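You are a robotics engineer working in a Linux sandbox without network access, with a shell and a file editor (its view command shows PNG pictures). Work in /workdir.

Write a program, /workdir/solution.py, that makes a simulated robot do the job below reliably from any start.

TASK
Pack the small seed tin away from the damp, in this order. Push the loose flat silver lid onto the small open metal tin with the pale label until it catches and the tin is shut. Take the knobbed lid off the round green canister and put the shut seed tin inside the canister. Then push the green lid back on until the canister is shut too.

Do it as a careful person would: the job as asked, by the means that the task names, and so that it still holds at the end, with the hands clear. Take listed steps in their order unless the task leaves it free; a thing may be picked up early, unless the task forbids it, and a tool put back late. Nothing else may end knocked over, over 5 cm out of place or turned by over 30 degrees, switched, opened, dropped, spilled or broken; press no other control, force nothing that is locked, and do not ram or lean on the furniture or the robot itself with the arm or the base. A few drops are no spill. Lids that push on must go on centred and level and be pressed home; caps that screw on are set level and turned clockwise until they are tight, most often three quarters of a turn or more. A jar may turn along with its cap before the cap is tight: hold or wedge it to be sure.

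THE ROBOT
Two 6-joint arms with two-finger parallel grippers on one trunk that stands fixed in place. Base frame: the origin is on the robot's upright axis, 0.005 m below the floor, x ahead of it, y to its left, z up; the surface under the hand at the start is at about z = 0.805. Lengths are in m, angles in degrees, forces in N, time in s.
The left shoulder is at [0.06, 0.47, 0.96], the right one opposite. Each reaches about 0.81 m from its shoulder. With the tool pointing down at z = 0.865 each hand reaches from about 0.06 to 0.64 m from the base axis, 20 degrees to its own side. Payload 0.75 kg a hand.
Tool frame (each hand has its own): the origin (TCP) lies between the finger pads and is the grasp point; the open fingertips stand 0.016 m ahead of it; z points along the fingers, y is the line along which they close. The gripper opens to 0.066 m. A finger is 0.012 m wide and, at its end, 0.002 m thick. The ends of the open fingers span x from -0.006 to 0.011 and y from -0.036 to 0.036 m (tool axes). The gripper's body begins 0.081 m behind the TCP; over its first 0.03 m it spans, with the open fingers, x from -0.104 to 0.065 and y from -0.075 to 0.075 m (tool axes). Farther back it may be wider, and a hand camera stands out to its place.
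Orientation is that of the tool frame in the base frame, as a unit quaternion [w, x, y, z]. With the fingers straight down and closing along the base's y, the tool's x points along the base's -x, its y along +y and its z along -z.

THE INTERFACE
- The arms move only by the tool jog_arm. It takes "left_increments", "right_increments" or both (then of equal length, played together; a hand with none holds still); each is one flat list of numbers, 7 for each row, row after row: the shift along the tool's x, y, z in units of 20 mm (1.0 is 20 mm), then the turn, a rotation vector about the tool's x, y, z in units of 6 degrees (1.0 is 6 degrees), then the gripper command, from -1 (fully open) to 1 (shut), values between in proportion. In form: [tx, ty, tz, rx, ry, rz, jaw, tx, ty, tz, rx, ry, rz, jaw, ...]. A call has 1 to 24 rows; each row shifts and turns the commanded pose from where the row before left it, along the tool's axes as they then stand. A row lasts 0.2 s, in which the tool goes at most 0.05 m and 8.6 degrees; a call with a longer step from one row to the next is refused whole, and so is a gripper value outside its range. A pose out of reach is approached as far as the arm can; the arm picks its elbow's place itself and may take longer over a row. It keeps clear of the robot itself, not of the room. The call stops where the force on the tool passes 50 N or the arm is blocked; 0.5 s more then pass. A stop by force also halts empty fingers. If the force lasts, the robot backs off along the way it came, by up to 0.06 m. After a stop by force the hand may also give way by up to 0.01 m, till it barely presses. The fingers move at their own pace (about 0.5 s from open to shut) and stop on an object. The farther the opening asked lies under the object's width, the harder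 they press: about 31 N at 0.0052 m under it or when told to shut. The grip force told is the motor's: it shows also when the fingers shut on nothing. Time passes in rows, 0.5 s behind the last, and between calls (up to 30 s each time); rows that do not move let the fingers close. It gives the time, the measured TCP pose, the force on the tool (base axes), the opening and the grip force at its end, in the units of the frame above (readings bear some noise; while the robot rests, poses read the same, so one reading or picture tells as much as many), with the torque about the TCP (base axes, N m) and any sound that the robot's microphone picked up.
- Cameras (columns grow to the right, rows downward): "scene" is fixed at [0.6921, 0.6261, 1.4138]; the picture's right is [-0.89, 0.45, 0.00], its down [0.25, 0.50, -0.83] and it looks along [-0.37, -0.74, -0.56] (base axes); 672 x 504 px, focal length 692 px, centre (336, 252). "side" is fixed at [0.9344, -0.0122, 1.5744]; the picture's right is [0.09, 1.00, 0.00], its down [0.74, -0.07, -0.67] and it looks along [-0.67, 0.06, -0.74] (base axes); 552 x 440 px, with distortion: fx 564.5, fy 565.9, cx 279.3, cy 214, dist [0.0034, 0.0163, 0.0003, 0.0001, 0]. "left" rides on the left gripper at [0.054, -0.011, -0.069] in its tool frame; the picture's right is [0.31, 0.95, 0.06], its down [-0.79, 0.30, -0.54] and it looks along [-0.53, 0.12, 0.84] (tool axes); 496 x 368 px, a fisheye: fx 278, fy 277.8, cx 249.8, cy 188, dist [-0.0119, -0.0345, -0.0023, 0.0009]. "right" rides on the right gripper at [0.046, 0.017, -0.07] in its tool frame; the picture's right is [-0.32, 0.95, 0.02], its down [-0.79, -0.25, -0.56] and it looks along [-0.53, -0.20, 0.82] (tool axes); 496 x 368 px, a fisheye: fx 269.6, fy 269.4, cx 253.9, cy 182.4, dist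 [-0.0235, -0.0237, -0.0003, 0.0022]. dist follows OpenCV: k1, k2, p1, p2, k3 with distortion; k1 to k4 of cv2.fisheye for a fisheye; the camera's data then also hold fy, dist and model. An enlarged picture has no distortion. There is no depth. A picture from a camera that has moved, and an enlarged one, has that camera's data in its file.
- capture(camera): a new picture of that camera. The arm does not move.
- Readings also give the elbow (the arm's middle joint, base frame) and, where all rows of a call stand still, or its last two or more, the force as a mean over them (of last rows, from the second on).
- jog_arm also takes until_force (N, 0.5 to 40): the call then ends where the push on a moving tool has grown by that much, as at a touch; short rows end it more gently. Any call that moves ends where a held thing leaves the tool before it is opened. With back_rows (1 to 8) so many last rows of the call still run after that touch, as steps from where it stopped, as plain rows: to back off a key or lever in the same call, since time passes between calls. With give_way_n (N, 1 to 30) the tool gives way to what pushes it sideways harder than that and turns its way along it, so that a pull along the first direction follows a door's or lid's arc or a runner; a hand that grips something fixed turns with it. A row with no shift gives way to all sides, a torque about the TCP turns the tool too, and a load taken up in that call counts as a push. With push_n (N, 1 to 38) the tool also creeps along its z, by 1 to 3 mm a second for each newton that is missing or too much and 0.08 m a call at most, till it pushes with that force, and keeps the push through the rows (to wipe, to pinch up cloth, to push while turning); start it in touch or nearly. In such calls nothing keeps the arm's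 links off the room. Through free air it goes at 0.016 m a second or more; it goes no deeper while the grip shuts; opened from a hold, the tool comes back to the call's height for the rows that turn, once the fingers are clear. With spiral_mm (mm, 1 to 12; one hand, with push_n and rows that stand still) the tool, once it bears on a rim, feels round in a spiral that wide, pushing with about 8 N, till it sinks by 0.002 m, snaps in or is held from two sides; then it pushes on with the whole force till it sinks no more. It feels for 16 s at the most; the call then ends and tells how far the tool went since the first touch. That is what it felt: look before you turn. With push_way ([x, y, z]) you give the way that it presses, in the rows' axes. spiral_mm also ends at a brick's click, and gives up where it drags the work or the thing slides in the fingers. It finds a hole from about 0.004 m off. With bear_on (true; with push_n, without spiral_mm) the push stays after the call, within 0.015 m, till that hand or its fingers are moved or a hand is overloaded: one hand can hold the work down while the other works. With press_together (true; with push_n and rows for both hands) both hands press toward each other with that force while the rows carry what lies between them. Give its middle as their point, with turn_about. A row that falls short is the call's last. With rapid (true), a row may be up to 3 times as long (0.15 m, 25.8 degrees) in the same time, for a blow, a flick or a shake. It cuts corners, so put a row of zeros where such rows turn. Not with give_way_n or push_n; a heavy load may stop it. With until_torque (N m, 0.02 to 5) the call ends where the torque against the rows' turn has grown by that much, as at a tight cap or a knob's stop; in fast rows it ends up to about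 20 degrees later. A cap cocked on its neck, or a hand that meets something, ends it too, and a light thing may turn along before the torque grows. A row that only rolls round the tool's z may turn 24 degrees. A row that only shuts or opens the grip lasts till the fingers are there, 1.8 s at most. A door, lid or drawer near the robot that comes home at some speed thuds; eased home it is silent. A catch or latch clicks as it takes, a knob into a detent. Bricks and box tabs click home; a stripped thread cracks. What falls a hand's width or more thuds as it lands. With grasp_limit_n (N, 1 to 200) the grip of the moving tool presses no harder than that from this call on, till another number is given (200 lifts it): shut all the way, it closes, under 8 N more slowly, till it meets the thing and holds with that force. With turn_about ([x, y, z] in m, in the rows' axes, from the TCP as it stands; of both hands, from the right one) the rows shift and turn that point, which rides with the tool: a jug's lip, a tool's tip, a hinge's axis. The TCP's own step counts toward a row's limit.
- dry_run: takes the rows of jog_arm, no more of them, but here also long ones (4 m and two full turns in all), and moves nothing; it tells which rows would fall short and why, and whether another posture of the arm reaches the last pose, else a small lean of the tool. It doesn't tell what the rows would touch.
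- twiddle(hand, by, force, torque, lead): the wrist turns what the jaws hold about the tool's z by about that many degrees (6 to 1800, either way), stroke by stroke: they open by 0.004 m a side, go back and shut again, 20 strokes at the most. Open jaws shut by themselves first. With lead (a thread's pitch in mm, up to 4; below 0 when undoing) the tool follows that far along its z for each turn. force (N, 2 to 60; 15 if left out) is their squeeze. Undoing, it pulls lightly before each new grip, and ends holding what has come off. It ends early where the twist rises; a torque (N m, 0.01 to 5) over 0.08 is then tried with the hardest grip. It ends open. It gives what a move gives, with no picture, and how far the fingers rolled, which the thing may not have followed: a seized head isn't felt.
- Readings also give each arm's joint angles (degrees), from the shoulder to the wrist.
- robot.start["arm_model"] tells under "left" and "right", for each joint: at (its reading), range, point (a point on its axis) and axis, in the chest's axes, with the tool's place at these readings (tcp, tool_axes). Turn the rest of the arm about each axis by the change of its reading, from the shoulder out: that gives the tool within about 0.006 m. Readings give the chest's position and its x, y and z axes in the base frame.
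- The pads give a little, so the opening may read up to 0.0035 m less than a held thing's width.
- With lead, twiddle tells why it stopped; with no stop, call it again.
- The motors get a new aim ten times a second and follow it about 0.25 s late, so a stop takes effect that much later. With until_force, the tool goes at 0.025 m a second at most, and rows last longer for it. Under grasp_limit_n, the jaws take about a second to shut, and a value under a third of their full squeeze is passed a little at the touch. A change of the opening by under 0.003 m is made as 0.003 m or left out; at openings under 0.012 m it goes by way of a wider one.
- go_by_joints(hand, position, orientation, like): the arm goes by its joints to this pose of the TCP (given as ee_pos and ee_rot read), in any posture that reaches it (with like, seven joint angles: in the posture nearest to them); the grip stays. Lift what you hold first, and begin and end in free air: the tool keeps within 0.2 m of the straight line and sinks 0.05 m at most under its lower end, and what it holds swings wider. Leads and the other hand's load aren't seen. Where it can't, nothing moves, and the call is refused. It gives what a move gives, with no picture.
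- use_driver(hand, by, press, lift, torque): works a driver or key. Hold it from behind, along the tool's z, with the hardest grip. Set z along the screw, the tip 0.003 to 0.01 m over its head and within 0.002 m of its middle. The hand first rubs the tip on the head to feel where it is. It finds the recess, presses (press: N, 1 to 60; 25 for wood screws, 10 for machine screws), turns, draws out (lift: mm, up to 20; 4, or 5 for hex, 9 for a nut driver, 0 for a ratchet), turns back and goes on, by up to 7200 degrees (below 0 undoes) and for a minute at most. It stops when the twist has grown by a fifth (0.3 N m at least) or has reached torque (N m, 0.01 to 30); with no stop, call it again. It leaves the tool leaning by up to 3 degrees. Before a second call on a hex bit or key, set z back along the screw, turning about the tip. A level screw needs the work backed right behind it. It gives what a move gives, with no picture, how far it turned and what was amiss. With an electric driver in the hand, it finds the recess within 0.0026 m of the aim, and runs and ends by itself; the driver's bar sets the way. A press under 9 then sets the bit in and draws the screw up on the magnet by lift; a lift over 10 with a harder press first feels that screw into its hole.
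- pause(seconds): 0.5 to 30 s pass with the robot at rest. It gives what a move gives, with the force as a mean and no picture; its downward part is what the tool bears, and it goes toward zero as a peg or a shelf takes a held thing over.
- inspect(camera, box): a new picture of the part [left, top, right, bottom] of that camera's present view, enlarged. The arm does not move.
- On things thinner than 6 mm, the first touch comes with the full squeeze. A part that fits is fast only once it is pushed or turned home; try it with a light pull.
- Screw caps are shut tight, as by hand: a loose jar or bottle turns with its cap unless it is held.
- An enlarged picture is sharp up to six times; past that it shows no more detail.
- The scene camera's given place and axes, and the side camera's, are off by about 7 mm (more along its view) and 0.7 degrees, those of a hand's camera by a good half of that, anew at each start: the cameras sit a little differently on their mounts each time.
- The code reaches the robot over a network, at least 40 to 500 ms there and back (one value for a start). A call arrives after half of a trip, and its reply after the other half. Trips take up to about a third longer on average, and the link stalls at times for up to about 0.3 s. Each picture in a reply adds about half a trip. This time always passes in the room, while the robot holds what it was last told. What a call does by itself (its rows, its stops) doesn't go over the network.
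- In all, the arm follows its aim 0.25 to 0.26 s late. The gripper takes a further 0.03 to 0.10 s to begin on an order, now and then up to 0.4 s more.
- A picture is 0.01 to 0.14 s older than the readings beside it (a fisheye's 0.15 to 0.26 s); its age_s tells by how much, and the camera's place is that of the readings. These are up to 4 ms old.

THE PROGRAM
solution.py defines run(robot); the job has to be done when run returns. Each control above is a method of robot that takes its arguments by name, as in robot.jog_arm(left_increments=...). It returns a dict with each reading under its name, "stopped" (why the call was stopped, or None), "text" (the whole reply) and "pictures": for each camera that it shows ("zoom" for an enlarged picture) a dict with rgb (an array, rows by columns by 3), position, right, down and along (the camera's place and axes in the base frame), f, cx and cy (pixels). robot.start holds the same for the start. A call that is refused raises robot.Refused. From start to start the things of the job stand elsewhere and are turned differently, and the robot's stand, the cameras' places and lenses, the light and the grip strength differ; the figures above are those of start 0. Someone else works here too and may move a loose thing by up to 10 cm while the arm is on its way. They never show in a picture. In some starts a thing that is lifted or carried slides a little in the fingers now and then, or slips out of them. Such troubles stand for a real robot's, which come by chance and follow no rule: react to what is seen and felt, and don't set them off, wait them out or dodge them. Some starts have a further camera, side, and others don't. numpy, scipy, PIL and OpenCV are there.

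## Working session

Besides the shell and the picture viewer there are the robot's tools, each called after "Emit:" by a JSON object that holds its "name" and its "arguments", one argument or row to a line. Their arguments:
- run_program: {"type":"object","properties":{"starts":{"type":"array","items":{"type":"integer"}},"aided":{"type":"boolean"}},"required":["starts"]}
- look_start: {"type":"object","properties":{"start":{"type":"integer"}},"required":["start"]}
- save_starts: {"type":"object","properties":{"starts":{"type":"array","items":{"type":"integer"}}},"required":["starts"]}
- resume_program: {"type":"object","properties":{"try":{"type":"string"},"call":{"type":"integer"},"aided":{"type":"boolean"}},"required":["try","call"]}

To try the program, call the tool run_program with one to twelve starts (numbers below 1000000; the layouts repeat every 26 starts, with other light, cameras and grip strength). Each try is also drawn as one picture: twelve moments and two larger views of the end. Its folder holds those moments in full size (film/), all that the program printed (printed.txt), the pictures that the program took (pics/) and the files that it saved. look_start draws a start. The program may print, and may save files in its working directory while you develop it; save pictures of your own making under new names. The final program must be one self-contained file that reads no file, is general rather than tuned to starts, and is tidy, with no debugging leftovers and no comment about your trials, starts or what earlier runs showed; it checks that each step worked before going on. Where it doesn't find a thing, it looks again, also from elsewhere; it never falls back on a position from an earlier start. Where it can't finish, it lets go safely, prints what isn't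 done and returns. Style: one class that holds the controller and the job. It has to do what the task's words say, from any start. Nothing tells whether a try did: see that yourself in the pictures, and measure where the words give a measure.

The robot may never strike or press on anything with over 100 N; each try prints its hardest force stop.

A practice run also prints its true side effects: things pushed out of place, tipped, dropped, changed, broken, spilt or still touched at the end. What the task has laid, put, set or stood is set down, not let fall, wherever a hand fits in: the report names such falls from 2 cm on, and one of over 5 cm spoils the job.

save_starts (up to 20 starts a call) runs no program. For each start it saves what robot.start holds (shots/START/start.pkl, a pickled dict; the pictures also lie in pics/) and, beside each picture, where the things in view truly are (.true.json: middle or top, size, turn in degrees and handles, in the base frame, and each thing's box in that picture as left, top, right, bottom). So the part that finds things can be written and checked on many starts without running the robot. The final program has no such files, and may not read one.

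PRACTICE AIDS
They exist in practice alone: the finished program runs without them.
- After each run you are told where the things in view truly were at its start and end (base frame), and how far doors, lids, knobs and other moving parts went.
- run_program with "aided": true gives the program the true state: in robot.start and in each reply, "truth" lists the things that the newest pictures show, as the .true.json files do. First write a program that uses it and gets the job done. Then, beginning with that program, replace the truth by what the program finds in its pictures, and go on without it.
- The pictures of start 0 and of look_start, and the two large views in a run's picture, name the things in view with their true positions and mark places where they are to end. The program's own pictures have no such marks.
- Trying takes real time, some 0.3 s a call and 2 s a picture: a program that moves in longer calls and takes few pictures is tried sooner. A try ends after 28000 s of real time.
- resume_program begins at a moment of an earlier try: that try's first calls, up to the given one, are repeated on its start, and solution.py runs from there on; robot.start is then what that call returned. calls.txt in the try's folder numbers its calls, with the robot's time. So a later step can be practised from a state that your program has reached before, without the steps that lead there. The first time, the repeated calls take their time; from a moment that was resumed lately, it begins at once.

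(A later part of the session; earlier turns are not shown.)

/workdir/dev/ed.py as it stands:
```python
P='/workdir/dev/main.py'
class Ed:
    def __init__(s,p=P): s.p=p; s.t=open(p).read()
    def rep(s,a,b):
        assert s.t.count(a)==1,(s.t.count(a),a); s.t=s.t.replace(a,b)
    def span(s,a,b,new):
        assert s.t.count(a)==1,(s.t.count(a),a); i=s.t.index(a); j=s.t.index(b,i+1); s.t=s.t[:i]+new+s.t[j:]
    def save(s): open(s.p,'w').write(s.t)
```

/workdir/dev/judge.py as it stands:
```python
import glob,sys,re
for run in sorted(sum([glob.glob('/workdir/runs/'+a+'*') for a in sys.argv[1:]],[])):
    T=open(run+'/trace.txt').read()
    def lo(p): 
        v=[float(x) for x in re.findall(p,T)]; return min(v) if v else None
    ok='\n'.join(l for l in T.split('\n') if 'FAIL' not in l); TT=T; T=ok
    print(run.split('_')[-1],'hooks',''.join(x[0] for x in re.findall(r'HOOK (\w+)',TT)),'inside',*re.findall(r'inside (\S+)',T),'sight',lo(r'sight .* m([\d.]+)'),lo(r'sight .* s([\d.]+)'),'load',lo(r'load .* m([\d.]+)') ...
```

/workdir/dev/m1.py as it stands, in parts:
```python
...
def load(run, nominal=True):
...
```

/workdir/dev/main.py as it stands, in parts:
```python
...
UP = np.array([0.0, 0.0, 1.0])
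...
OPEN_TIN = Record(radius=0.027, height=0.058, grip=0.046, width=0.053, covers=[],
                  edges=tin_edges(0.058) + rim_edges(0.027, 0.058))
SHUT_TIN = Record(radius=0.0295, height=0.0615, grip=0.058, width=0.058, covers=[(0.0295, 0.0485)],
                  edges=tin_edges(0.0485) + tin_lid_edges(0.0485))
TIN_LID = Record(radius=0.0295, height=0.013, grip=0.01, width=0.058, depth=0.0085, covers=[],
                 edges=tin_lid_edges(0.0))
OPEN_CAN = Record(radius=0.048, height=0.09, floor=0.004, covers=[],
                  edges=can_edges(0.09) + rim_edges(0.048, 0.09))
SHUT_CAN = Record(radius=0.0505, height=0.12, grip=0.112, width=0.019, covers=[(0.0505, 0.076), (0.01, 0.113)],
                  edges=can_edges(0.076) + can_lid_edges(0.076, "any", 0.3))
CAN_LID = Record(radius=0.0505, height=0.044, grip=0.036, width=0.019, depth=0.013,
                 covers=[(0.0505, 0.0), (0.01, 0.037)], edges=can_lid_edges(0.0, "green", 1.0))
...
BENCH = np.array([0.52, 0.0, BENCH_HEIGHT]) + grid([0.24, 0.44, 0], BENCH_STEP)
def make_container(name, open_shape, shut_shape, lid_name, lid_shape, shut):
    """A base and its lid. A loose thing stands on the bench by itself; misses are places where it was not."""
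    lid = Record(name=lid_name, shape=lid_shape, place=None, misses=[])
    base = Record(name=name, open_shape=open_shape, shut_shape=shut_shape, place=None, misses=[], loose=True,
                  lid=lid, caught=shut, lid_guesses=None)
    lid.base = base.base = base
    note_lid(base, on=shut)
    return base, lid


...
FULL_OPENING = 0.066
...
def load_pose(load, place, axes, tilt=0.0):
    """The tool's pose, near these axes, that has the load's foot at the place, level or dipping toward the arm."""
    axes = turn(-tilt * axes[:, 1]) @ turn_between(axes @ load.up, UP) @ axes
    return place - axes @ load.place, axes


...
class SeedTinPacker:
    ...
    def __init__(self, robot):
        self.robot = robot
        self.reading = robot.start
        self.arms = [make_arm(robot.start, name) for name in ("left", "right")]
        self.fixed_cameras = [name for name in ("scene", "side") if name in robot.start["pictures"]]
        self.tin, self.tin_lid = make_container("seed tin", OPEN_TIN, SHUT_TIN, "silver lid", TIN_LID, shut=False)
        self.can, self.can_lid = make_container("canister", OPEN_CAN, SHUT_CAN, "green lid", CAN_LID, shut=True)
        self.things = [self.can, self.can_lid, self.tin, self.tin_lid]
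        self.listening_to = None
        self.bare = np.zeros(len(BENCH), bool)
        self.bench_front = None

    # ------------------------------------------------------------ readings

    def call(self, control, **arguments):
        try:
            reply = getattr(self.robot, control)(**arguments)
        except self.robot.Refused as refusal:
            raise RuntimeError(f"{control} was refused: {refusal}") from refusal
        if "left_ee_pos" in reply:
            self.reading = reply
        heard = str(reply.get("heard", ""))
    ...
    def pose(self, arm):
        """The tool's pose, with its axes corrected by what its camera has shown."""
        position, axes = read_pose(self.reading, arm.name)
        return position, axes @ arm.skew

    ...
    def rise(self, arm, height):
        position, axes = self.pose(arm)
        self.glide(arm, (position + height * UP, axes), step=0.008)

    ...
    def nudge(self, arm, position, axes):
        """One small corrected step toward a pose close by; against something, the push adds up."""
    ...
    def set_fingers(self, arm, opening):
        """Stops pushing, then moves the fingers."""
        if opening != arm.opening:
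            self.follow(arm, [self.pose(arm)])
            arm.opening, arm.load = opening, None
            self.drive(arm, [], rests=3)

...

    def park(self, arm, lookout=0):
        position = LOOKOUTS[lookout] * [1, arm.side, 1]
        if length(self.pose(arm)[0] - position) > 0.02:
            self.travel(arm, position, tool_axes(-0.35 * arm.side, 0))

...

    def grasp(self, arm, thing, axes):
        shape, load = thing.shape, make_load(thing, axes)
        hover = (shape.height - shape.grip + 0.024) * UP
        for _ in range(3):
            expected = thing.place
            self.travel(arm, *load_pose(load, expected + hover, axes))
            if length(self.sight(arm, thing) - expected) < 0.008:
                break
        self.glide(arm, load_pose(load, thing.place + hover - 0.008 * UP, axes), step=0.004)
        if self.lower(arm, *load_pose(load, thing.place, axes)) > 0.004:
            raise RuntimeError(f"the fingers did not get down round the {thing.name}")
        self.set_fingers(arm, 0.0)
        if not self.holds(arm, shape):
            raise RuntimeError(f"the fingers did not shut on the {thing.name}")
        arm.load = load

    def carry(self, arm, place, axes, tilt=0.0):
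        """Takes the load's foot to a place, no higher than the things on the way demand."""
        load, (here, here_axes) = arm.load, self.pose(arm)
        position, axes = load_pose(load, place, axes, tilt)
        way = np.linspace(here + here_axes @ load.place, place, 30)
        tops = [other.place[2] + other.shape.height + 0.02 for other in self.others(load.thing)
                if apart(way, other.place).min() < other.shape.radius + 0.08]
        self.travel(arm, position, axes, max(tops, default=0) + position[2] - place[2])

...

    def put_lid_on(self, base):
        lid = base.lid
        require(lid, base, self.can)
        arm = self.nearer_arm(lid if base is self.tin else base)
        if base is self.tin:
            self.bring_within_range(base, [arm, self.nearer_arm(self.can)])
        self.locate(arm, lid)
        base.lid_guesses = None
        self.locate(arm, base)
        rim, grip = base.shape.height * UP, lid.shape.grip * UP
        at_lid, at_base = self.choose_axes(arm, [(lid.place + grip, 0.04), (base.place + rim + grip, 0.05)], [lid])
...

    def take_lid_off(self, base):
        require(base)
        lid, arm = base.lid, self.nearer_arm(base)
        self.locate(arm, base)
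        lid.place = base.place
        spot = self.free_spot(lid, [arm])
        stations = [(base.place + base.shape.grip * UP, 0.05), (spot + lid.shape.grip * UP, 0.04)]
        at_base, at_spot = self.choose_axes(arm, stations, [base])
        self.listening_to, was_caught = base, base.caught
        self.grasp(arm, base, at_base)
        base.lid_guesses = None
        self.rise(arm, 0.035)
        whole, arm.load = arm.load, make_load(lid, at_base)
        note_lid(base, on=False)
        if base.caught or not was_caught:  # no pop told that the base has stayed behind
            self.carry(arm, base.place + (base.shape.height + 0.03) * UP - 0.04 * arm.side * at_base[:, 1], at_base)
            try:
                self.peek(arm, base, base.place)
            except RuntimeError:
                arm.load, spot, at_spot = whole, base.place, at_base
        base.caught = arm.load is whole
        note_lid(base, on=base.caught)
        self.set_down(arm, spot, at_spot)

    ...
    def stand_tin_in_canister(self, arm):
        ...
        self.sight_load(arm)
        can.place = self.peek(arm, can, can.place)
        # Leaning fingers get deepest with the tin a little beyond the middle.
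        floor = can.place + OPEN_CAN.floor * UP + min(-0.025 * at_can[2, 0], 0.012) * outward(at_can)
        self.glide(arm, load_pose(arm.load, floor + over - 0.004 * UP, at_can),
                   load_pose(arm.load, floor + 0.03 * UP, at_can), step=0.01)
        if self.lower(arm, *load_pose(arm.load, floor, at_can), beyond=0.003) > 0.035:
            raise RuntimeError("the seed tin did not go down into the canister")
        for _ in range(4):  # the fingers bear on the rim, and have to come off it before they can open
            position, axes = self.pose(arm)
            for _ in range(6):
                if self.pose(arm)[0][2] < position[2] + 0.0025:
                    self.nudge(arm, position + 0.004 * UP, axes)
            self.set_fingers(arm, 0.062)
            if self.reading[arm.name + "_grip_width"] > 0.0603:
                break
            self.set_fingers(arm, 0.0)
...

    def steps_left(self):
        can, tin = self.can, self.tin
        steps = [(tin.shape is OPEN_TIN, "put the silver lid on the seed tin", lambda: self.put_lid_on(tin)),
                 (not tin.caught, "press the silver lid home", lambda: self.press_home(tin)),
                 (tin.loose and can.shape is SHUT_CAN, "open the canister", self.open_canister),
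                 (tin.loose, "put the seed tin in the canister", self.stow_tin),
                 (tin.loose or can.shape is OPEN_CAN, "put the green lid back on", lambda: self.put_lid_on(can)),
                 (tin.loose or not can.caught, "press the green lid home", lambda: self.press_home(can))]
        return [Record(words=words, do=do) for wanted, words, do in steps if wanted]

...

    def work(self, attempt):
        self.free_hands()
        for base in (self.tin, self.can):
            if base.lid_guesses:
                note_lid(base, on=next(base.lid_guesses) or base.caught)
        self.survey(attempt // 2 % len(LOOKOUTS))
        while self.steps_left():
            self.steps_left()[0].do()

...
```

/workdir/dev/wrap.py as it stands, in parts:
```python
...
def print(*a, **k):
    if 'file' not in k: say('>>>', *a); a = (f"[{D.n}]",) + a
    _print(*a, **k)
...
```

Emit:
{"name": "run_program", "arguments": {
  "starts": [57,58,59,60,61,62,63,64,65,66,67,68],
  "aided": true
}}

```text
start 57: the program ran to its end; ended at 373 s after 229 calls; force stops 0; side effects: none; picture: runs/025_start57/film.png
truly, at the start (base frame, m): marigold seed tin middle [0.647, -0.114, 0.833], turned 110.0 degrees; storage tin middle [0.48, 0.124, 0.849], turned -148.0 degrees; lid middle [0.48, 0.124, 0.902], turned -148.0 degrees; ball of twine middle [0.605, -0.682, 0.839], turned -83.0 degrees; small spray bottle trigger middle [0.623, -0.924, 0.984], turned to -0.0 degrees (shut 0.0, open 20.0); small spray bottle middle [0.614, -0.895, 0.916], turned 107.0 degrees
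truly, at the end (base frame, m): marigold seed tin middle [0.482, 0.118, 0.837], turned 144.0 degrees; storage tin middle [0.484, 0.121, 0.849], turned -148.0 degrees; lid middle [0.484, 0.121, 0.902], turned -145.0 degrees; tin lid middle [0.482, 0.118, 0.863], turned -119.0 degrees
truly, parts that move: small spray bottle trigger turns from 0 (shut) to 20 (open) degrees: -0 at the start, -0 to -0 on the way, -0 at the end
[229] The shut seed tin is in the shut canister.

start 58: the program ran to its end; ended at 426 s after 239 calls; force stops 1, the hardest at 50 N; side effects: none; picture: runs/025_start58/film.png
truly, at the start (base frame, m): marigold seed tin middle [0.401, -0.06, 0.824], turned 113.0 degrees; storage tin middle [0.538, 0.222, 0.84], turned 41.0 degrees; lid middle [0.538, 0.222, 0.893], turned 41.0 degrees; tin lid middle [0.425, -0.141, 0.801], turned -44.0 degrees; grow bag rim middle [0.399, 0.651, 0.988]
truly, at the end (base frame, m): marigold seed tin middle [0.556, 0.213, 0.828], turned 144.0 degrees; storage tin middle [0.544, 0.219, 0.84], turned 41.0 degrees; lid middle [0.544, 0.219, 0.892], turned 39.0 degrees; tin lid middle [0.556, 0.213, 0.854], turned -45.0 degrees; grow bag rim middle [0.399, 0.651, 0.988]
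[184] Setback: the left arm was stopped: stopped in row 1 (left hand): the force on the tool passed its limit at 50 N (the readings are from after the stop); the commanded pose is now the measured one.
[239] The shut seed tin is in the shut canister.

start 59: the program ran to its end; ended at 343 s after 199 calls; force stops 0; side effects: none; picture: runs/025_start59/film.png
truly, at the start (base frame, m): marigold seed tin middle [0.539, 0.039, 0.833], turned -88.0 degrees; storage tin middle [0.517, 0.27, 0.849], turned 114.0 degrees; lid middle [0.517, 0.27, 0.902], turned 114.0 degrees; grow bag rim middle [0.425, 0.651, 0.997]; tin lid middle [0.489, -0.145, 0.811], turned -84.0 degrees; open grow bag middle [0.425, 0.651, 0.881], turned -85.0 degrees
truly, at the end (base frame, m): marigold seed tin middle [0.533, 0.258, 0.837], turned -76.0 degrees; storage tin middle [0.524, 0.264, 0.849], turned 114.0 degrees; lid middle [0.524, 0.264, 0.902], turned 116.0 degrees; tin lid middle [0.533, 0.258, 0.863], turned -50.0 degrees; grow bag rim middle [0.425, 0.651, 0.997]
[199] The shut seed tin is in the shut canister.

start 60: the program ran to its end; ended at 446 s after 229 calls; force stops 0; side effects: none; picture: runs/025_start60/film.png
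truly, at the start (base frame, m): marigold seed tin middle [0.605, -0.1, 0.831], turned 64.0 degrees; storage tin middle [0.478, 0.145, 0.847], turned 136.0 degrees; lid middle [0.478, 0.145, 0.9], turned 136.0 degrees; tin lid middle [0.451, -0.154, 0.808], turned -40.0 degrees
truly, at the end (base frame, m): marigold seed tin middle [0.489, 0.139, 0.835], turned 103.0 degrees; storage tin middle [0.485, 0.136, 0.847], turned 136.0 degrees; lid middle [0.485, 0.136, 0.9], turned 136.0 degrees; tin lid middle [0.489, 0.139, 0.861], turned 0.0 degrees
[54] Setback: the seed tin does not show where it was.
[229] The shut seed tin is in the shut canister.

start 61: the program ran to its end; ended at 361 s after 197 calls; force stops 0; side effects: none; picture: runs/025_start61/film.png
truly, at the start (base frame, m): marigold seed tin middle [0.435, -0.035, 0.835], turned 8.0 degrees; storage tin middle [0.561, 0.031, 0.851], turned 103.0 degrees; tin lid middle [0.474, -0.163, 0.812], turned -105.0 degrees; lid middle [0.561, 0.031, 0.904], turned 103.0 degrees
truly, at the end (base frame, m): marigold seed tin middle [0.576, 0.028, 0.839], turned 19.0 degrees; storage tin middle [0.572, 0.028, 0.851], turned 101.0 degrees; grow bag rim middle [0.4, 0.625, 0.998]; lid middle [0.572, 0.028, 0.904], turned 102.0 degrees; tin lid middle [0.576, 0.028, 0.865], turned -79.0 degrees
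[197] The shut seed tin is in the shut canister.

start 62: the program ran to its end; ended at 385 s after 228 calls; force stops 0; side effects: none; picture: runs/025_start62/film.png
truly, at the start (base frame, m): marigold seed tin middle [0.589, -0.107, 0.83], turned 117.0 degrees; storage tin middle [0.526, 0.085, 0.846], turned -37.0 degrees; lid middle [0.526, 0.085, 0.899], turned -37.0 degrees; tin lid middle [0.476, -0.155, 0.807], turned -154.0 degrees
truly, at the end (base frame, m): marigold seed tin middle [0.54, 0.07, 0.834], turned 112.0 degrees; storage tin middle [0.529, 0.077, 0.846], turned -38.0 degrees; lid middle [0.529, 0.077, 0.899], turned -39.0 degrees; tin lid middle [0.54, 0.07, 0.86], turned -163.0 degrees
[228] The shut seed tin is in the shut canister.

start 63: the program ran to its end; ended at 387 s after 200 calls; force stops 0; side effects: none; picture: runs/025_start63/film.png
truly, at the start (base frame, m): marigold seed tin middle [0.498, 0.009, 0.83], turned 179.0 degrees; storage tin middle [0.451, 0.192, 0.846], turned -13.0 degrees; lid middle [0.451, 0.192, 0.899], turned -13.0 degrees; tin lid middle [0.412, -0.17, 0.808], turned -138.0 degrees
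truly, at the end (base frame, m): marigold seed tin middle [0.472, 0.185, 0.834], turned -175.0 degrees; storage tin middle [0.46, 0.192, 0.846], turned -18.0 degrees; lid middle [0.46, 0.192, 0.899], turned -14.0 degrees; tin lid middle [0.472, 0.185, 0.86], turned -126.0 degrees; grow bag rim middle [0.434, 0.637, 0.994]; dry leaf middle [0.535, 0.448, 0.802], turned 9.0 degrees
[200] The shut seed tin is in the shut canister.

start 64: the program ran to its end; ended at 501 s after 254 calls; force stops 0; side effects: none; picture: runs/025_start64/film.png
truly, at the start (base frame, m): marigold seed tin middle [0.575, 0.033, 0.82], turned 133.0 degrees; storage tin middle [0.422, 0.205, 0.836], turned -131.0 degrees; lid middle [0.422, 0.205, 0.889], turned -131.0 degrees; tin lid middle [0.456, -0.174, 0.798], turned -56.0 degrees
truly, at the end (base frame, m): marigold seed tin middle [0.428, 0.193, 0.824], turned 116.0 degrees; storage tin middle [0.428, 0.198, 0.836], turned -134.0 degrees; lid middle [0.428, 0.198, 0.889], turned -133.0 degrees; tin lid middle [0.428, 0.193, 0.85], turned -41.0 degrees
[13] Setback: the seed tin does not show where it was.
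[254] The shut seed tin is in the shut canister.

start 65: the program ran to its end; ended at 450 s after 219 calls; force stops 0; side effects: none; picture: runs/025_start65/film.png
truly, at the start (base frame, m): marigold seed tin middle [0.492, -0.057, 0.825], turned 130.0 degrees; storage tin middle [0.613, 0.22, 0.841], turned -32.0 degrees; lid middle [0.613, 0.22, 0.894], turned -32.0 degrees; tin lid middle [0.56, -0.162, 0.803], turned -119.0 degrees
truly, at the end (base frame, m): marigold seed tin middle [0.626, 0.216, 0.829], turned 150.0 degrees; storage tin middle [0.621, 0.217, 0.841], turned -32.0 degrees; lid middle [0.621, 0.217, 0.894], turned -33.0 degrees; tin lid middle [0.626, 0.216, 0.855], turned -77.0 degrees
[219] The shut seed tin is in the shut canister.

start 66: the program ran to its end; ended at 340 s after 210 calls; force stops 0; side effects: none; picture: runs/025_start66/film.png
truly, at the start (base frame, m): marigold seed tin middle [0.479, -0.043, 0.832], turned -17.0 degrees; storage tin middle [0.427, 0.101, 0.848], turned -90.0 degrees; lid middle [0.427, 0.101, 0.901], turned -90.0 degrees; tin lid middle [0.492, -0.188, 0.809], turned -116.0 degrees
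truly, at the end (base frame, m): marigold seed tin middle [0.436, 0.092, 0.836], turned 12.0 degrees; storage tin middle [0.427, 0.092, 0.848], turned -90.0 degrees; lid middle [0.428, 0.092, 0.9], turned -89.0 degrees; tin lid middle [0.436, 0.092, 0.862], turned -71.0 degrees; grow bag rim middle [0.43, 0.617, 0.995]
[210] The shut seed tin is in the shut canister.

start 67: the program ran to its end; ended at 359 s after 199 calls; force stops 0; side effects: none; picture: runs/025_start67/film.png
truly, at the start (base frame, m): marigold seed tin middle [0.539, -0.013, 0.827], turned -12.0 degrees; storage tin middle [0.609, 0.155, 0.843], turned -73.0 degrees; lid middle [0.609, 0.155, 0.896], turned -73.0 degrees; grow bag rim middle [0.436, 0.533, 0.991]; tin lid middle [0.511, -0.27, 0.805], turned -123.0 degrees; open grow bag middle [0.436, 0.533, 0.875], turned -84.0 degrees
truly, at the end (base frame, m): marigold seed tin middle [0.621, 0.145, 0.831], turned 4.0 degrees; storage tin middle [0.614, 0.15, 0.843], turned -73.0 degrees; grow bag rim middle [0.436, 0.533, 0.991]; open grow bag middle [0.436, 0.533, 0.875], turned -84.0 degrees; lid middle [0.614, 0.15, 0.896], turned -73.0 degrees; tin lid middle [0.621, 0.145, 0.857], turned -79.0 degrees
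[13] Setback: the seed tin does not show where it was.
[199] The shut seed tin is in the shut canister.

start 68: the program ran to its end; ended at 453 s after 280 calls; force stops 0; side effects: none; picture: runs/025_start68/film.png
truly, at the start (base frame, m): marigold seed tin middle [0.494, -0.062, 0.822], turned -149.0 degrees; storage tin middle [0.425, 0.12, 0.838], turned 42.0 degrees; lid middle [0.425, 0.12, 0.891], turned 42.0 degrees; ball of twine middle [0.584, -0.812, 0.828], turned -93.0 degrees; small spray bottle middle [0.556, -0.966, 0.905], turned 107.0 degrees; potting scoop middle [0.61, -0.546, 0.814], turned -91.0 degrees; plant label middle [0.646, -0.641, 0.794], turned -20.0 degrees
truly, at the end (base frame, m): marigold seed tin middle [0.439, 0.104, 0.826], turned -134.0 degrees; storage tin middle [0.428, 0.111, 0.838], turned 42.0 degrees; lid middle [0.429, 0.112, 0.89], turned 41.0 degrees; tin lid middle [0.439, 0.104, 0.852], turned -7.0 degrees; grow bag rim middle [0.494, 0.56, 0.986]; open grow bag middle [0.494, 0.561, 0.869], turned -93.0 degrees
[51] Setback: the seed tin does not show where it was.
[280] The shut seed tin is in the shut canister.
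```

```bash
cd /workdir && python3 dev/judge.py 025
```

```text
start57 hooks TT inside 0.25 0.75 sight 0.37 0.64 load 0.49 0.77 peek 0.39 fails
start58 hooks TT inside 0.20 0.72 sight 0.38 0.58 load 0.46 0.78 peek 0.5 fails
start59 hooks TT inside 0.33 0.75 sight 0.33 0.56 load 0.43 0.68 peek 0.42 fails
start60 hooks TT inside 0.19 0.64 sight 0.35 0.52 load 0.35 0.71 peek 0.49 fails ('seed tin', '[90.7,23.7,-0.4]')
start61 hooks TT inside 0.19 0.85 sight 0.34 0.52 load 0.35 0.63 peek 0.48 fails
start62 hooks TT inside 0.12 0.73 sight 0.32 0.51 load 0.39 0.65 peek 0.42 fails
start63 hooks TT inside 0.23 0.80 sight 0.43 0.56 load 0.51 0.82 peek 0.4 fails
start64 hooks TT inside 0.29 0.76 sight 0.32 0.6 load 0.48 0.79 peek 0.41 fails ('seed tin', '[-50.5,25.7,3.5]')
start65 hooks TT inside 0.17 0.79 sight 0.41 0.47 load 0.42 0.69 peek 0.45 fails
start66 hooks TT inside 0.19 0.63 sight 0.26 0.62 load 0.44 0.58 peek 0.5 fails
start67 hooks TT inside 0.16 0.83 sight 0.44 0.59 load 0.41 0.66 peek 0.54 fails ('seed tin', '[78.0,-26.8,-0.4]')
start68 hooks TT inside 0.21 0.74 sight 0.33 0.51 load 0.34 0.7 peek 0.48 fails ('seed tin', '[37.1,49.6,1.8]')
```

```bash
cd /workdir && cut -c1-260 runs/025_start58/trace.txt | grep -B7 -A12 '>>> Setback'; python3 - <<'E'
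import pickle,numpy as np,glob
L=pickle.load(open(f'/workdir/runs/025_start58/log.pkl','rb'))
for k,r in L:
    if k=='jog_arm': last=r
    if k=='drive' and 158<=r['n']<=186: print(r['n'],r['by'],last['left_grip_width'],last['left_ee_pos'],last['left_contact_force'],np.round(np.degrees(r['aims'][-1]-r['q']),2) if len(r['aims']) else '')
out=[]
for run in sorted(glob.glob('/workdir/runs/02[0145]_*')):
    L=pickle.load(open(f'{run}/log.pkl','rb')); best=(0,)
    for k,r in L:
        if k=='jog_arm': last=r
        if k=='drive' and r['by']=='nudge': best=max(best,(round(np.linalg.norm(last[r['arm']+'_contact_force'])),r['n'],str(r['load'])))
    out.append((best,run[-2:]))
print(sorted(out)[::-1][:12])
E
```

```text
[164 287s]  sight l canister [537.6,224.7,794.6] m0.49 s0.74 up [-0.3  0.2] skew [2.4 0.5 0.2] err [-0.4,-0.3,-0.4]
[166 291s]  sight l canister [537.9,224.3,794.8] m0.53 s0.73 up [0.3 0. ] skew [2.3 0.3 0.2] err [-0.1,-0.7,-0.2]
[168 294s]  sight l canister [538.2,224.2,794.6] m0.59 s0.76 up [-0.1 -0.7] skew [2.5 0.3 0.2] err [0.2,-0.8,-0.4]
[169 297s] GRASP left green lid
[171 302s]  sight l green lid [382.1,177.1,792.0] m0.52 s0.85 up [0.7 0.3] skew [2.3 0.2 0.2] err [1.1,-0.9,-3.0]
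[182 315s]  lower 0.4,-0.6,24.4|0 0.3,-0.3,21.5|3 -0.7,0.9,11.2|6 -1.3,-0.3,8.0|5 1.1,-1.0,4.9|5 1.2,-1.3,4.2|6 0.2,-0.4,1.6|7 -0.2,-0.1,-0.5|5 11
[184 317s]   !! None stopped in row 1 (left hand): the force on the tool passed its limit at 50 N (the readings are from after the stop); the commanded pose is now the measured one
[184 317s] >>> Setback: the left arm was stopped: stopped in row 1 (left hand): the force on the tool passed its limit at 50 N (the readings are from after the stop); the commanded pose is now the measured one.
[184 317s] FREE_HANDS
[188 327s]    follow l 28 [-2.5,-0.1,6.6]
[194 329s] survey canister [552.0,216.0,800.0] err [14.0,-9.0,5.0] green lid [396.0,168.0,800.0] err [14.0,-10.0,5.0] cams [(1.0, '[0.3,-4.9,5.6]'), (1.0, '[1.0,3.4,-10.0]')]
[194 329s] PUT_LID_ON canister
[196 342s]  sight l green lid [383.1,178.3,792.0] m0.55 s0.97 up [-0.8  0.3] skew [2.4 0.4 0.2] err [1.1,0.3,-3.0]
[198 347s]  sight l canister [538.3,224.8,794.2] m0.56 s0.75 up [ 0.1 -0.2] skew [2.5 0.3 0.2] err [0.3,-0.2,-0.8]
[198 347s]  axes l lean 0 swing [0, 0]
[200 351s]  sight l canister [537.6,224.5,794.8] m0.52 s0.76 up [-0.2  0.1] skew [2.5 0.5 0.2] err [-0.4,-0.5,-0.2]
[201 354s]    follow l 9 [-0.6,0.8,-4.3]
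[202 354s]  sight l canister [537.8,224.2,794.7] m0.55 s0.72 up [0.3 0. ] skew [2.3 0.3 0.2] err [-0.2,-0.8,-0.3]
[204 358s]  sight l canister [538.3,224.6,794.4] m0.56 s0.82 up [-0.1 -0.3] skew [2.4 0.3 0.2] err [0.3,-0.4,-0.6]
[205 360s] GRASP left green lid
159 follow 0.0661 [0.3701, 0.1933, 0.9527] [9.2, -8.1, 4.3] [ 0.14 -1.19  0.02  0.05  0.03 -0.14]
161 follow 0.0661 [0.5219, 0.2334, 0.9546] [-23.6, 12.2, -6.3] [-0.17 -0.37 -0.74  0.2   0.3   0.19]
163 follow 0.0661 [0.5316, 0.1705, 0.9594] [-29.4, 20.5, -9.6] [ 0.04 -0.04 -1.55  0.09  0.79 -0.02]
165 follow 0.0661 [0.5336, 0.2273, 0.9465] [6.2, -3.3, 6.4] [-0.14 -0.48 -0.22  0.07  0.12 -0.13]
167 follow 0.0661 [0.5412, 0.2233, 0.94] [5.8, -3.2, 7.4] [-0.07 -0.26 -0.05  0.14 -0.01 -0.08]
169 follow 0.0661 [0.5407, 0.2235, 0.9532] [-20.2, 9.8, -8.6] [-0.1  -1.05 -1.04  0.18  0.17 -0.26]
170 follow 0.0661 [0.3849, 0.174, 0.8706] [2.3, -2.2, 6.8] [ 0.08 -0.25  0.18 -0.11 -0.25  0.03]
172 follow 0.0661 [0.3847, 0.1745, 0.8614] [1.0, -1.7, 5.9] [-0.2  -0.26  0.16  0.26 -0.23 -0.23]
173 nudge 0.0661 [0.3846, 0.1748, 0.8585] [-2.9, 1.5, 3.2] [-0.07 -0.26  0.09 -0.07 -0.    0.09]
174 nudge 0.0661 [0.3855, 0.176, 0.8556] [0.3, 0.6, 5.0] [ 0.08 -0.39  0.22  0.05 -0.28  0.15]
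175 nudge 0.0661 [0.3855, 0.1747, 0.8543] [4.0, -1.9, 6.1] [ 0.05 -0.29  0.33  0.25 -0.21 -0.11]
176 nudge 0.0661 [0.3844, 0.1757, 0.8517] [3.9, -2.1, 6.4] [ 0.05 -0.25  0.23  0.4  -0.22 -0.24]
177 nudge 0.0661 [0.3836, 0.176, 0.8482] [1.8, -1.8, 5.5] [ 0.02 -0.24 -0.    0.49 -0.12 -0.35]
178 nudge 0.0661 [0.383, 0.1748, 0.845] [-1.4, 1.1, 5.2] [ 0.07 -0.28 -0.05 -0.   -0.2  -0.08]
179 nudge 0.0661 [0.3854, 0.1741, 0.8419] [3.9, -3.4, 5.4] [ 0.03 -0.42  0.05  0.19  0.15 -0.34]
180 nudge 0.0661 [0.3855, 0.1738, 0.8412] [1.9, -3.6, 5.8] [-0.   -0.34  0.34  0.22 -0.29 -0.43]
181 nudge 0.0661 [0.3845, 0.1747, 0.8386] [3.3, -2.8, 7.0] [ 0.02 -0.21  0.1   0.14  0.11 -0.42]
182 nudge 0.0661 [0.3841, 0.175, 0.8365] [0.9, -0.4, 5.0] [ 0.01 -0.23  0.07  0.11  0.13 -0.16]
183 follow 0.0661 [0.384, 0.1751, 0.8361] [-1.2, 1.0, 2.9] [ 0.03 -0.32  0.07  0.06  0.06 -0.07]
184 set_fingers 0.0194 [0.3843, 0.1753, 0.8377] [-4.4, 4.2, -0.1] 
185 follow 0.0194 [0.3844, 0.175, 0.8377] [-2.5, 0.9, -0.1] [-0.02 -0.29  0.08 -0.   -0.03 -0.02]
186 set_fingers 0.0661 [0.3843, 0.1749, 0.8377] [-1.9, 1.8, -2.5] 
[((38, 109, 'None'), '23'), ((36, 128, 'green lid'), '28'), ((35, 178, 'seed tin'), '15'), ((35, 94, 'silver lid'), '64'), ((35, 74, 'silver lid'), '31'), ((35, 55, 'None'), '49'), ((34, 217, 'None'), '47'), ((34, 214, 'seed tin'), '44'), ((34, 139, 'seed tin'), '67'), ((34, 113, 'green lid'), '48'), ((34, 98, 'None'), '39'), ((34, 97, 'None'), '55')]
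```

```bash
cd /workdir/dev && python3 - <<'E'
from ed import *
e=Ed()
e.rep("def carry(self, arm, place, axes, tilt=0.0):","def carry(self, arm, place, axes):")
e.rep("position, axes = load_pose(load, place, axes, tilt)","position, axes = load_pose(load, place, axes)")
e.rep("    return base, lid\n","    return base\n")
e.rep('"""A base and its lid. A loose','"""A base with its lid. A loose')
e.span('        self.tin, self.tin_lid = make','\n    # ------------------------------------------------------------ readings','''        self.tin = make_container("seed tin", OPEN_TIN, SHUT_TIN, "silver lid", TIN_LID, shut=False)
        self.can = make_container("canister", OPEN_CAN, SHUT_CAN, "green lid", CAN_LID, shut=True)
        self.things = [self.can, self.can.lid, self.tin, self.tin.lid]
        self.listening_to = None  # the base whose lid a snap or a pop would come from
        self.bare = np.zeros(len(BENCH), bool)
        self.bench_front = None  # nothing is set down nearer to the robot than this
''')
e.span('''        for _ in range(4):  # the fingers bear''','''    def steps_left''','''        self.let_go_in_canister(arm)

''')
e.rep('''    def park(self, arm, lookout=0):''','''    def let_go_in_canister(self, arm):
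        """The fingers bear on the rim, and have to come off it before they can open."""
        for _ in range(4):
            position, axes = self.pose(arm)
            for _ in range(6):
                if self.pose(arm)[0][2] < position[2] + 0.0025:
                    self.nudge(arm, position + 0.004 * UP, axes)
            self.set_fingers(arm, SHUT_TIN.width + 0.004)
            if self.reading[arm.name + "_grip_width"] > SHUT_TIN.width + 0.0023:
                break
            self.set_fingers(arm, 0.0)
        self.set_fingers(arm, SHUT_TIN.width + 0.004)
        self.rise(arm, 0.06)
        self.set_fingers(arm, FULL_OPENING)

    def park(self, arm, lookout=0):''')
e.rep('''    def put_lid_on(self, base):
''','''    def put_lid_on(self, base):
        """Takes the lid from the bench and leaves it centred and level on the base's rim."""
''')
e.rep('''    def take_lid_off(self, base):
''','''    def take_lid_off(self, base):
        """Lifts the lid and lays it on the bench; if the base comes along, both are put back and count as caught."""
''')
e.rep('''    def grasp(self, arm, thing, axes):
''','''    def grasp(self, arm, thing, axes):
        """Sights the thing from just above it, goes down round it and shuts the fingers."""
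''')
e.rep('''    def work(self, attempt):
''','''    def work(self, attempt):
        """Looks at the bench afresh, from elsewhere in later attempts, and does the steps that are left."""
''')
e.save()
import ast
t=ast.parse(e.t); names=[n.id for n in ast.walk(t) if isinstance(n,ast.Name) and isinstance(n.ctx,ast.Load)]+[n.attr for n in ast.walk(t) if isinstance(n,ast.Attribute) and isinstance(n.ctx,ast.Load)]
print('unused',[n.name for n in ast.walk(t) if isinstance(n,ast.FunctionDef) and n.name not in names],{n.id for n in ast.walk(t) if isinstance(n,ast.Name) and isinstance(n.ctx,ast.Store) and n.id not in names})
for f in ast.walk(t):
    if isinstance(f,ast.FunctionDef):
        used={n.id for n in ast.walk(f) if isinstance(n,ast.Name) and isinstance(n.ctx,ast.Load)}
        un=({a.arg for a in f.args.args}|{n.id for n in ast.walk(f) if isinstance(n,ast.Name) and isinstance(n.ctx,ast.Store)})-used-{'_'}
        if un: print(f.name,un)
E
awk 'length>120' main.py; grep -n -i 'truth\|open(\|pickle\|start[0-9]\|trial' main.py; cp main.py ../solution.py; wc -l ../solution.py
```

```text
unused ['__init__'] {'_'}
persist {'self'}
1111 ../solution.py
```

Emit:
{"name": "run_program", "arguments": {
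  "starts": [69,70,71,72,73,74,75,76,77,78,79,80]
}}

```text
start 69: the program ran to its end; ended at 295 s after 166 calls; force stops 0; side effects: none; picture: runs/026_start69/film.png
truly, at the start (base frame, m): marigold seed tin middle [0.406, -0.001, 0.828], turned -64.0 degrees; storage tin middle [0.401, 0.141, 0.844], turned 81.0 degrees; lid middle [0.401, 0.141, 0.897], turned 81.0 degrees; tin lid middle [0.428, -0.234, 0.806], turned -150.0 degrees
truly, at the end (base frame, m): marigold seed tin middle [0.406, 0.135, 0.832], turned -57.0 degrees; storage tin middle [0.404, 0.138, 0.844], turned 82.0 degrees; lid middle [0.404, 0.138, 0.897], turned 81.0 degrees; tin lid middle [0.406, 0.135, 0.858], turned -122.0 degrees; grow bag rim middle [0.501, 0.567, 0.992]; open grow bag middle [0.501, 0.568, 0.876], turned -95.0 degrees
The shut seed tin is in the shut canister.

start 70: the program ran to its end; ended at 763 s after 408 calls; force stops 0; side effects: none; picture: runs/026_start70/film.png
truly, at the start (base frame, m): marigold seed tin middle [0.568, -0.017, 0.839], turned 30.0 degrees; storage tin middle [0.563, 0.165, 0.855], turned 103.0 degrees; lid middle [0.563, 0.165, 0.908], turned 103.0 degrees; tin lid middle [0.483, -0.065, 0.816], turned -27.0 degrees
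truly, at the end (base frame, m): storage tin middle [0.563, 0.165, 0.855], turned 102.0 degrees; lid middle [0.515, 0.274, 0.832], turned -47.0 degrees; tin lid middle [0.572, 0.162, 0.869], turned -4.0 degrees
Setback: the seed tin does not show where it was.
Setback: the green lid is no longer between the fingers.
Setback: no lid was felt on the canister.
Setback: the green lid does not show where it was.
Setback: no lid was felt on the canister.
Setback: the green lid does not show where it was.
Setback: no lid was felt on the canister.
Setback: the green lid does not show where it was.
Setback: no lid was felt on the canister.
Setback: the green lid does not show where it was.
Not done: put the green lid back on; press the green lid home.

start 71: the program ran to its end; ended at 390 s after 209 calls; force stops 0; side effects: none; picture: runs/026_start71/film.png
truly, at the start (base frame, m): marigold seed tin middle [0.444, -0.112, 0.832], turned -133.0 degrees; storage tin middle [0.47, 0.102, 0.848], turned -94.0 degrees; lid middle [0.47, 0.102, 0.901], turned -94.0 degrees; tin lid middle [0.451, -0.292, 0.81], turned -101.0 degrees
truly, at the end (base frame, m): marigold seed tin middle [0.486, 0.094, 0.836], turned -120.0 degrees; storage tin middle [0.478, 0.098, 0.848], turned -97.0 degrees; lid middle [0.478, 0.098, 0.901], turned -92.0 degrees; tin lid middle [0.486, 0.094, 0.862], turned -70.0 degrees; grow bag rim middle [0.557, 0.506, 0.996]; open grow bag middle [0.557, 0.507, 0.88], turned -97.0 degrees
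The shut seed tin is in the shut canister.

start 72: the program ran to its end; ended at 388 s after 187 calls; force stops 0; side effects: none; picture: runs/026_start72/film.png
truly, at the start (base frame, m): marigold seed tin middle [0.441, 0.003, 0.827], turned 41.0 degrees; storage tin middle [0.546, 0.13, 0.843], turned 90.0 degrees; lid middle [0.546, 0.13, 0.896], turned 90.0 degrees; tin lid middle [0.418, -0.129, 0.804], turned -96.0 degrees
truly, at the end (base frame, m): marigold seed tin middle [0.559, 0.123, 0.831], turned 52.0 degrees; storage tin middle [0.551, 0.126, 0.843], turned 90.0 degrees; lid middle [0.551, 0.126, 0.896], turned 88.0 degrees; tin lid middle [0.559, 0.123, 0.857], turned -77.0 degrees; potting scoop middle [0.555, -0.354, 0.819], turned -83.0 degrees
The shut seed tin is in the shut canister.

start 73: the program ran to its end; ended at 460 s after 239 calls; force stops 0; side effects: none; picture: runs/026_start73/film.png
truly, at the start (base frame, m): marigold seed tin middle [0.533, 0.034, 0.83], turned 161.0 degrees; storage tin middle [0.432, 0.278, 0.846], turned -32.0 degrees; lid middle [0.432, 0.278, 0.899], turned -32.0 degrees; tin lid middle [0.457, -0.052, 0.808], turned -81.0 degrees
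truly, at the end (base frame, m): marigold seed tin middle [0.44, 0.268, 0.834], turned -178.0 degrees; storage tin middle [0.438, 0.267, 0.846], turned -32.0 degrees; lid middle [0.438, 0.267, 0.899], turned -33.0 degrees; tin lid middle [0.44, 0.268, 0.86], turned -76.0 degrees
The shut seed tin is in the shut canister.

start 74: the program ran to its end; ended at 447 s after 227 calls; force stops 0; side effects: none; picture: runs/026_start74/film.png
truly, at the start (base frame, m): marigold seed tin middle [0.53, -0.099, 0.83], turned 83.0 degrees; storage tin middle [0.454, 0.181, 0.846], turned 1.0 degrees; lid middle [0.454, 0.181, 0.899], turned 1.0 degrees; ball of twine middle [0.605, -0.775, 0.836], turned -90.0 degrees; small spray bottle middle [0.585, -0.93, 0.913], turned 110.0 degrees; plant label middle [0.646, -0.641, 0.802], turned -35.0 degrees
truly, at the end (base frame, m): marigold seed tin middle [0.473, 0.169, 0.834], turned 113.0 degrees; storage tin middle [0.461, 0.174, 0.846], turned -1.0 degrees; lid middle [0.461, 0.174, 0.899], turned 0.0 degrees; tin lid middle [0.473, 0.169, 0.86], turned -42.0 degrees; grow bag rim middle [0.44, 0.591, 0.993]; open grow bag middle [0.44, 0.591, 0.877], turned -90.0 degrees
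Setback: the canister does not show where it was.
The shut seed tin is in the shut canister.

start 75: the program ran to its end; ended at 422 s after 233 calls; force stops 0; side effects: none; picture: runs/026_start75/film.png
truly, at the start (base frame, m): marigold seed tin middle [0.499, -0.022, 0.836], turned 38.0 degrees; storage tin middle [0.599, 0.153, 0.852], turned 92.0 degrees; lid middle [0.599, 0.153, 0.905], turned 92.0 degrees; tin lid middle [0.56, -0.189, 0.813], turned -89.0 degrees
truly, at the end (base frame, m): marigold seed tin middle [0.622, 0.151, 0.84], turned 63.0 degrees; storage tin middle [0.607, 0.15, 0.852], turned 91.0 degrees; lid middle [0.607, 0.15, 0.905], turned 91.0 degrees; grow bag rim middle [0.484, 0.595, 0.999]; tin lid middle [0.622, 0.151, 0.866], turned -63.0 degrees
The shut seed tin is in the shut canister.

start 76: the program ran to its end; ended at 378 s after 218 calls; force stops 0; side effects: none; picture: runs/026_start76/film.png
truly, at the start (base frame, m): marigold seed tin middle [0.512, -0.085, 0.838], turned -163.0 degrees; storage tin middle [0.496, 0.155, 0.854], turned -114.0 degrees; lid middle [0.496, 0.155, 0.907], turned -114.0 degrees; tin lid middle [0.4, -0.194, 0.816], turned -133.0 degrees
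truly, at the end (base frame, m): marigold seed tin middle [0.506, 0.143, 0.842], turned -127.0 degrees; storage tin middle [0.503, 0.148, 0.854], turned -115.0 degrees; lid middle [0.503, 0.148, 0.907], turned -114.0 degrees; tin lid middle [0.506, 0.143, 0.868], turned -100.0 degrees; grow bag rim middle [0.426, 0.604, 1.002]; dry leaf middle [0.55, 0.406, 0.81], turned -71.0 degrees; open grow bag middle [0.427, 0.604, 0.886], turned -91.0 degrees
Setback: the seed tin does not show where it was.
The shut seed tin is in the shut canister.

start 77: the program ran to its end; ended at 378 s after 235 calls; force stops 0; side effects: none; picture: runs/026_start77/film.png
truly, at the start (base frame, m): marigold seed tin middle [0.434, -0.107, 0.834], turned -96.0 degrees; storage tin middle [0.464, 0.069, 0.85], turned 7.0 degrees; lid middle [0.464, 0.069, 0.903], turned 7.0 degrees; tin lid middle [0.462, -0.242, 0.811], turned -88.0 degrees
truly, at the end (base frame, m): marigold seed tin middle [0.476, 0.053, 0.838], turned -67.0 degrees; storage tin middle [0.469, 0.063, 0.85], turned 7.0 degrees; lid middle [0.469, 0.063, 0.902], turned 10.0 degrees; tin lid middle [0.476, 0.053, 0.864], turned -39.0 degrees; grow bag rim middle [0.54, 0.554, 0.998]
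The shut seed tin is in the shut canister.

start 78: the program ran to its end; ended at 576 s after 291 calls; force stops 0; side effects: none; picture: runs/026_start78/film.png
truly, at the start (base frame, m): marigold seed tin middle [0.548, -0.151, 0.834], turned 11.0 degrees; storage tin middle [0.525, 0.196, 0.85], turned 8.0 degrees; lid middle [0.525, 0.196, 0.903], turned 8.0 degrees; ball of twine middle [0.603, -0.748, 0.84], turned -31.0 degrees; small spray bottle middle [0.618, -0.889, 0.917], turned 112.0 degrees; plant label middle [0.584, -0.594, 0.806], turned -55.0 degrees; tin lid middle [0.451, -0.155, 0.811], turned -57.0 degrees
truly, at the end (base frame, m): marigold seed tin middle [0.537, 0.192, 0.838], turned 83.0 degrees; storage tin middle [0.535, 0.193, 0.85], turned 7.0 degrees; lid middle [0.535, 0.193, 0.903], turned 8.0 degrees; tin lid middle [0.537, 0.192, 0.864], turned -23.0 degrees; grow bag rim middle [0.435, 0.628, 0.998]
Setback: the seed tin does not show where it was.
Setback: the silver lid does not show where it was.
Setback: the silver lid does not show where it was.
Setback: the silver lid does not show where it was.
The shut seed tin is in the shut canister.

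start 79: the program ran to its end; ended at 614 s after 298 calls; force stops 0; side effects: none; picture: runs/026_start79/film.png
truly, at the start (base frame, m): marigold seed tin middle [0.495, 0.032, 0.837], turned 107.0 degrees; storage tin middle [0.507, 0.269, 0.853], turned 97.0 degrees; lid middle [0.507, 0.269, 0.906], turned 97.0 degrees; tin lid middle [0.447, -0.145, 0.814], turned -60.0 degrees; grow bag rim middle [0.399, 0.652, 1.001]
truly, at the end (base frame, m): marigold seed tin middle [0.518, 0.262, 0.841], turned 136.0 degrees; storage tin middle [0.512, 0.263, 0.853], turned 96.0 degrees; lid middle [0.512, 0.263, 0.906], turned 95.0 degrees; tin lid middle [0.518, 0.262, 0.867], turned -24.0 degrees; grow bag rim middle [0.399, 0.652, 1.001]; bark crumb middle [0.587, 0.354, 0.809], turned 75.0 degrees
Setback: the seed tin does not show where it was.
The shut seed tin is in the shut canister.

start 80: the program ran to its end; ended at 438 s after 213 calls; force stops 0; side effects: none; picture: runs/026_start80/film.png
truly, at the start (base frame, m): marigold seed tin middle [0.492, -0.069, 0.819], turned -21.0 degrees; storage tin middle [0.381, 0.119, 0.835], turned -102.0 degrees; lid middle [0.381, 0.119, 0.888], turned -102.0 degrees; ball of twine middle [0.706, -0.735, 0.825], turned -84.0 degrees; small spray bottle middle [0.702, -0.891, 0.902], turned 116.0 degrees; small spray bottle trigger middle [0.715, -0.919, 0.97], turned to -0.0 degrees (shut 0.0, open 20.0); tin lid middle [0.485, -0.191, 0.797], turned -38.0 degrees
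truly, at the end (base frame, m): marigold seed tin middle [0.389, 0.109, 0.823], turned -1.0 degrees; storage tin middle [0.385, 0.111, 0.835], turned -101.0 degrees; lid middle [0.385, 0.111, 0.888], turned -101.0 degrees; tin lid middle [0.389, 0.109, 0.849], turned -6.0 degrees; grow bag rim middle [0.407, 0.608, 0.983]; open grow bag middle [0.407, 0.608, 0.867], turned -84.0 degrees
truly, parts that move: small spray bottle trigger turns from 0 (shut) to 20 (open) degrees: -0 at the start, -0 to -0 on the way, -0 at the end
The shut seed tin is in the shut canister.
```

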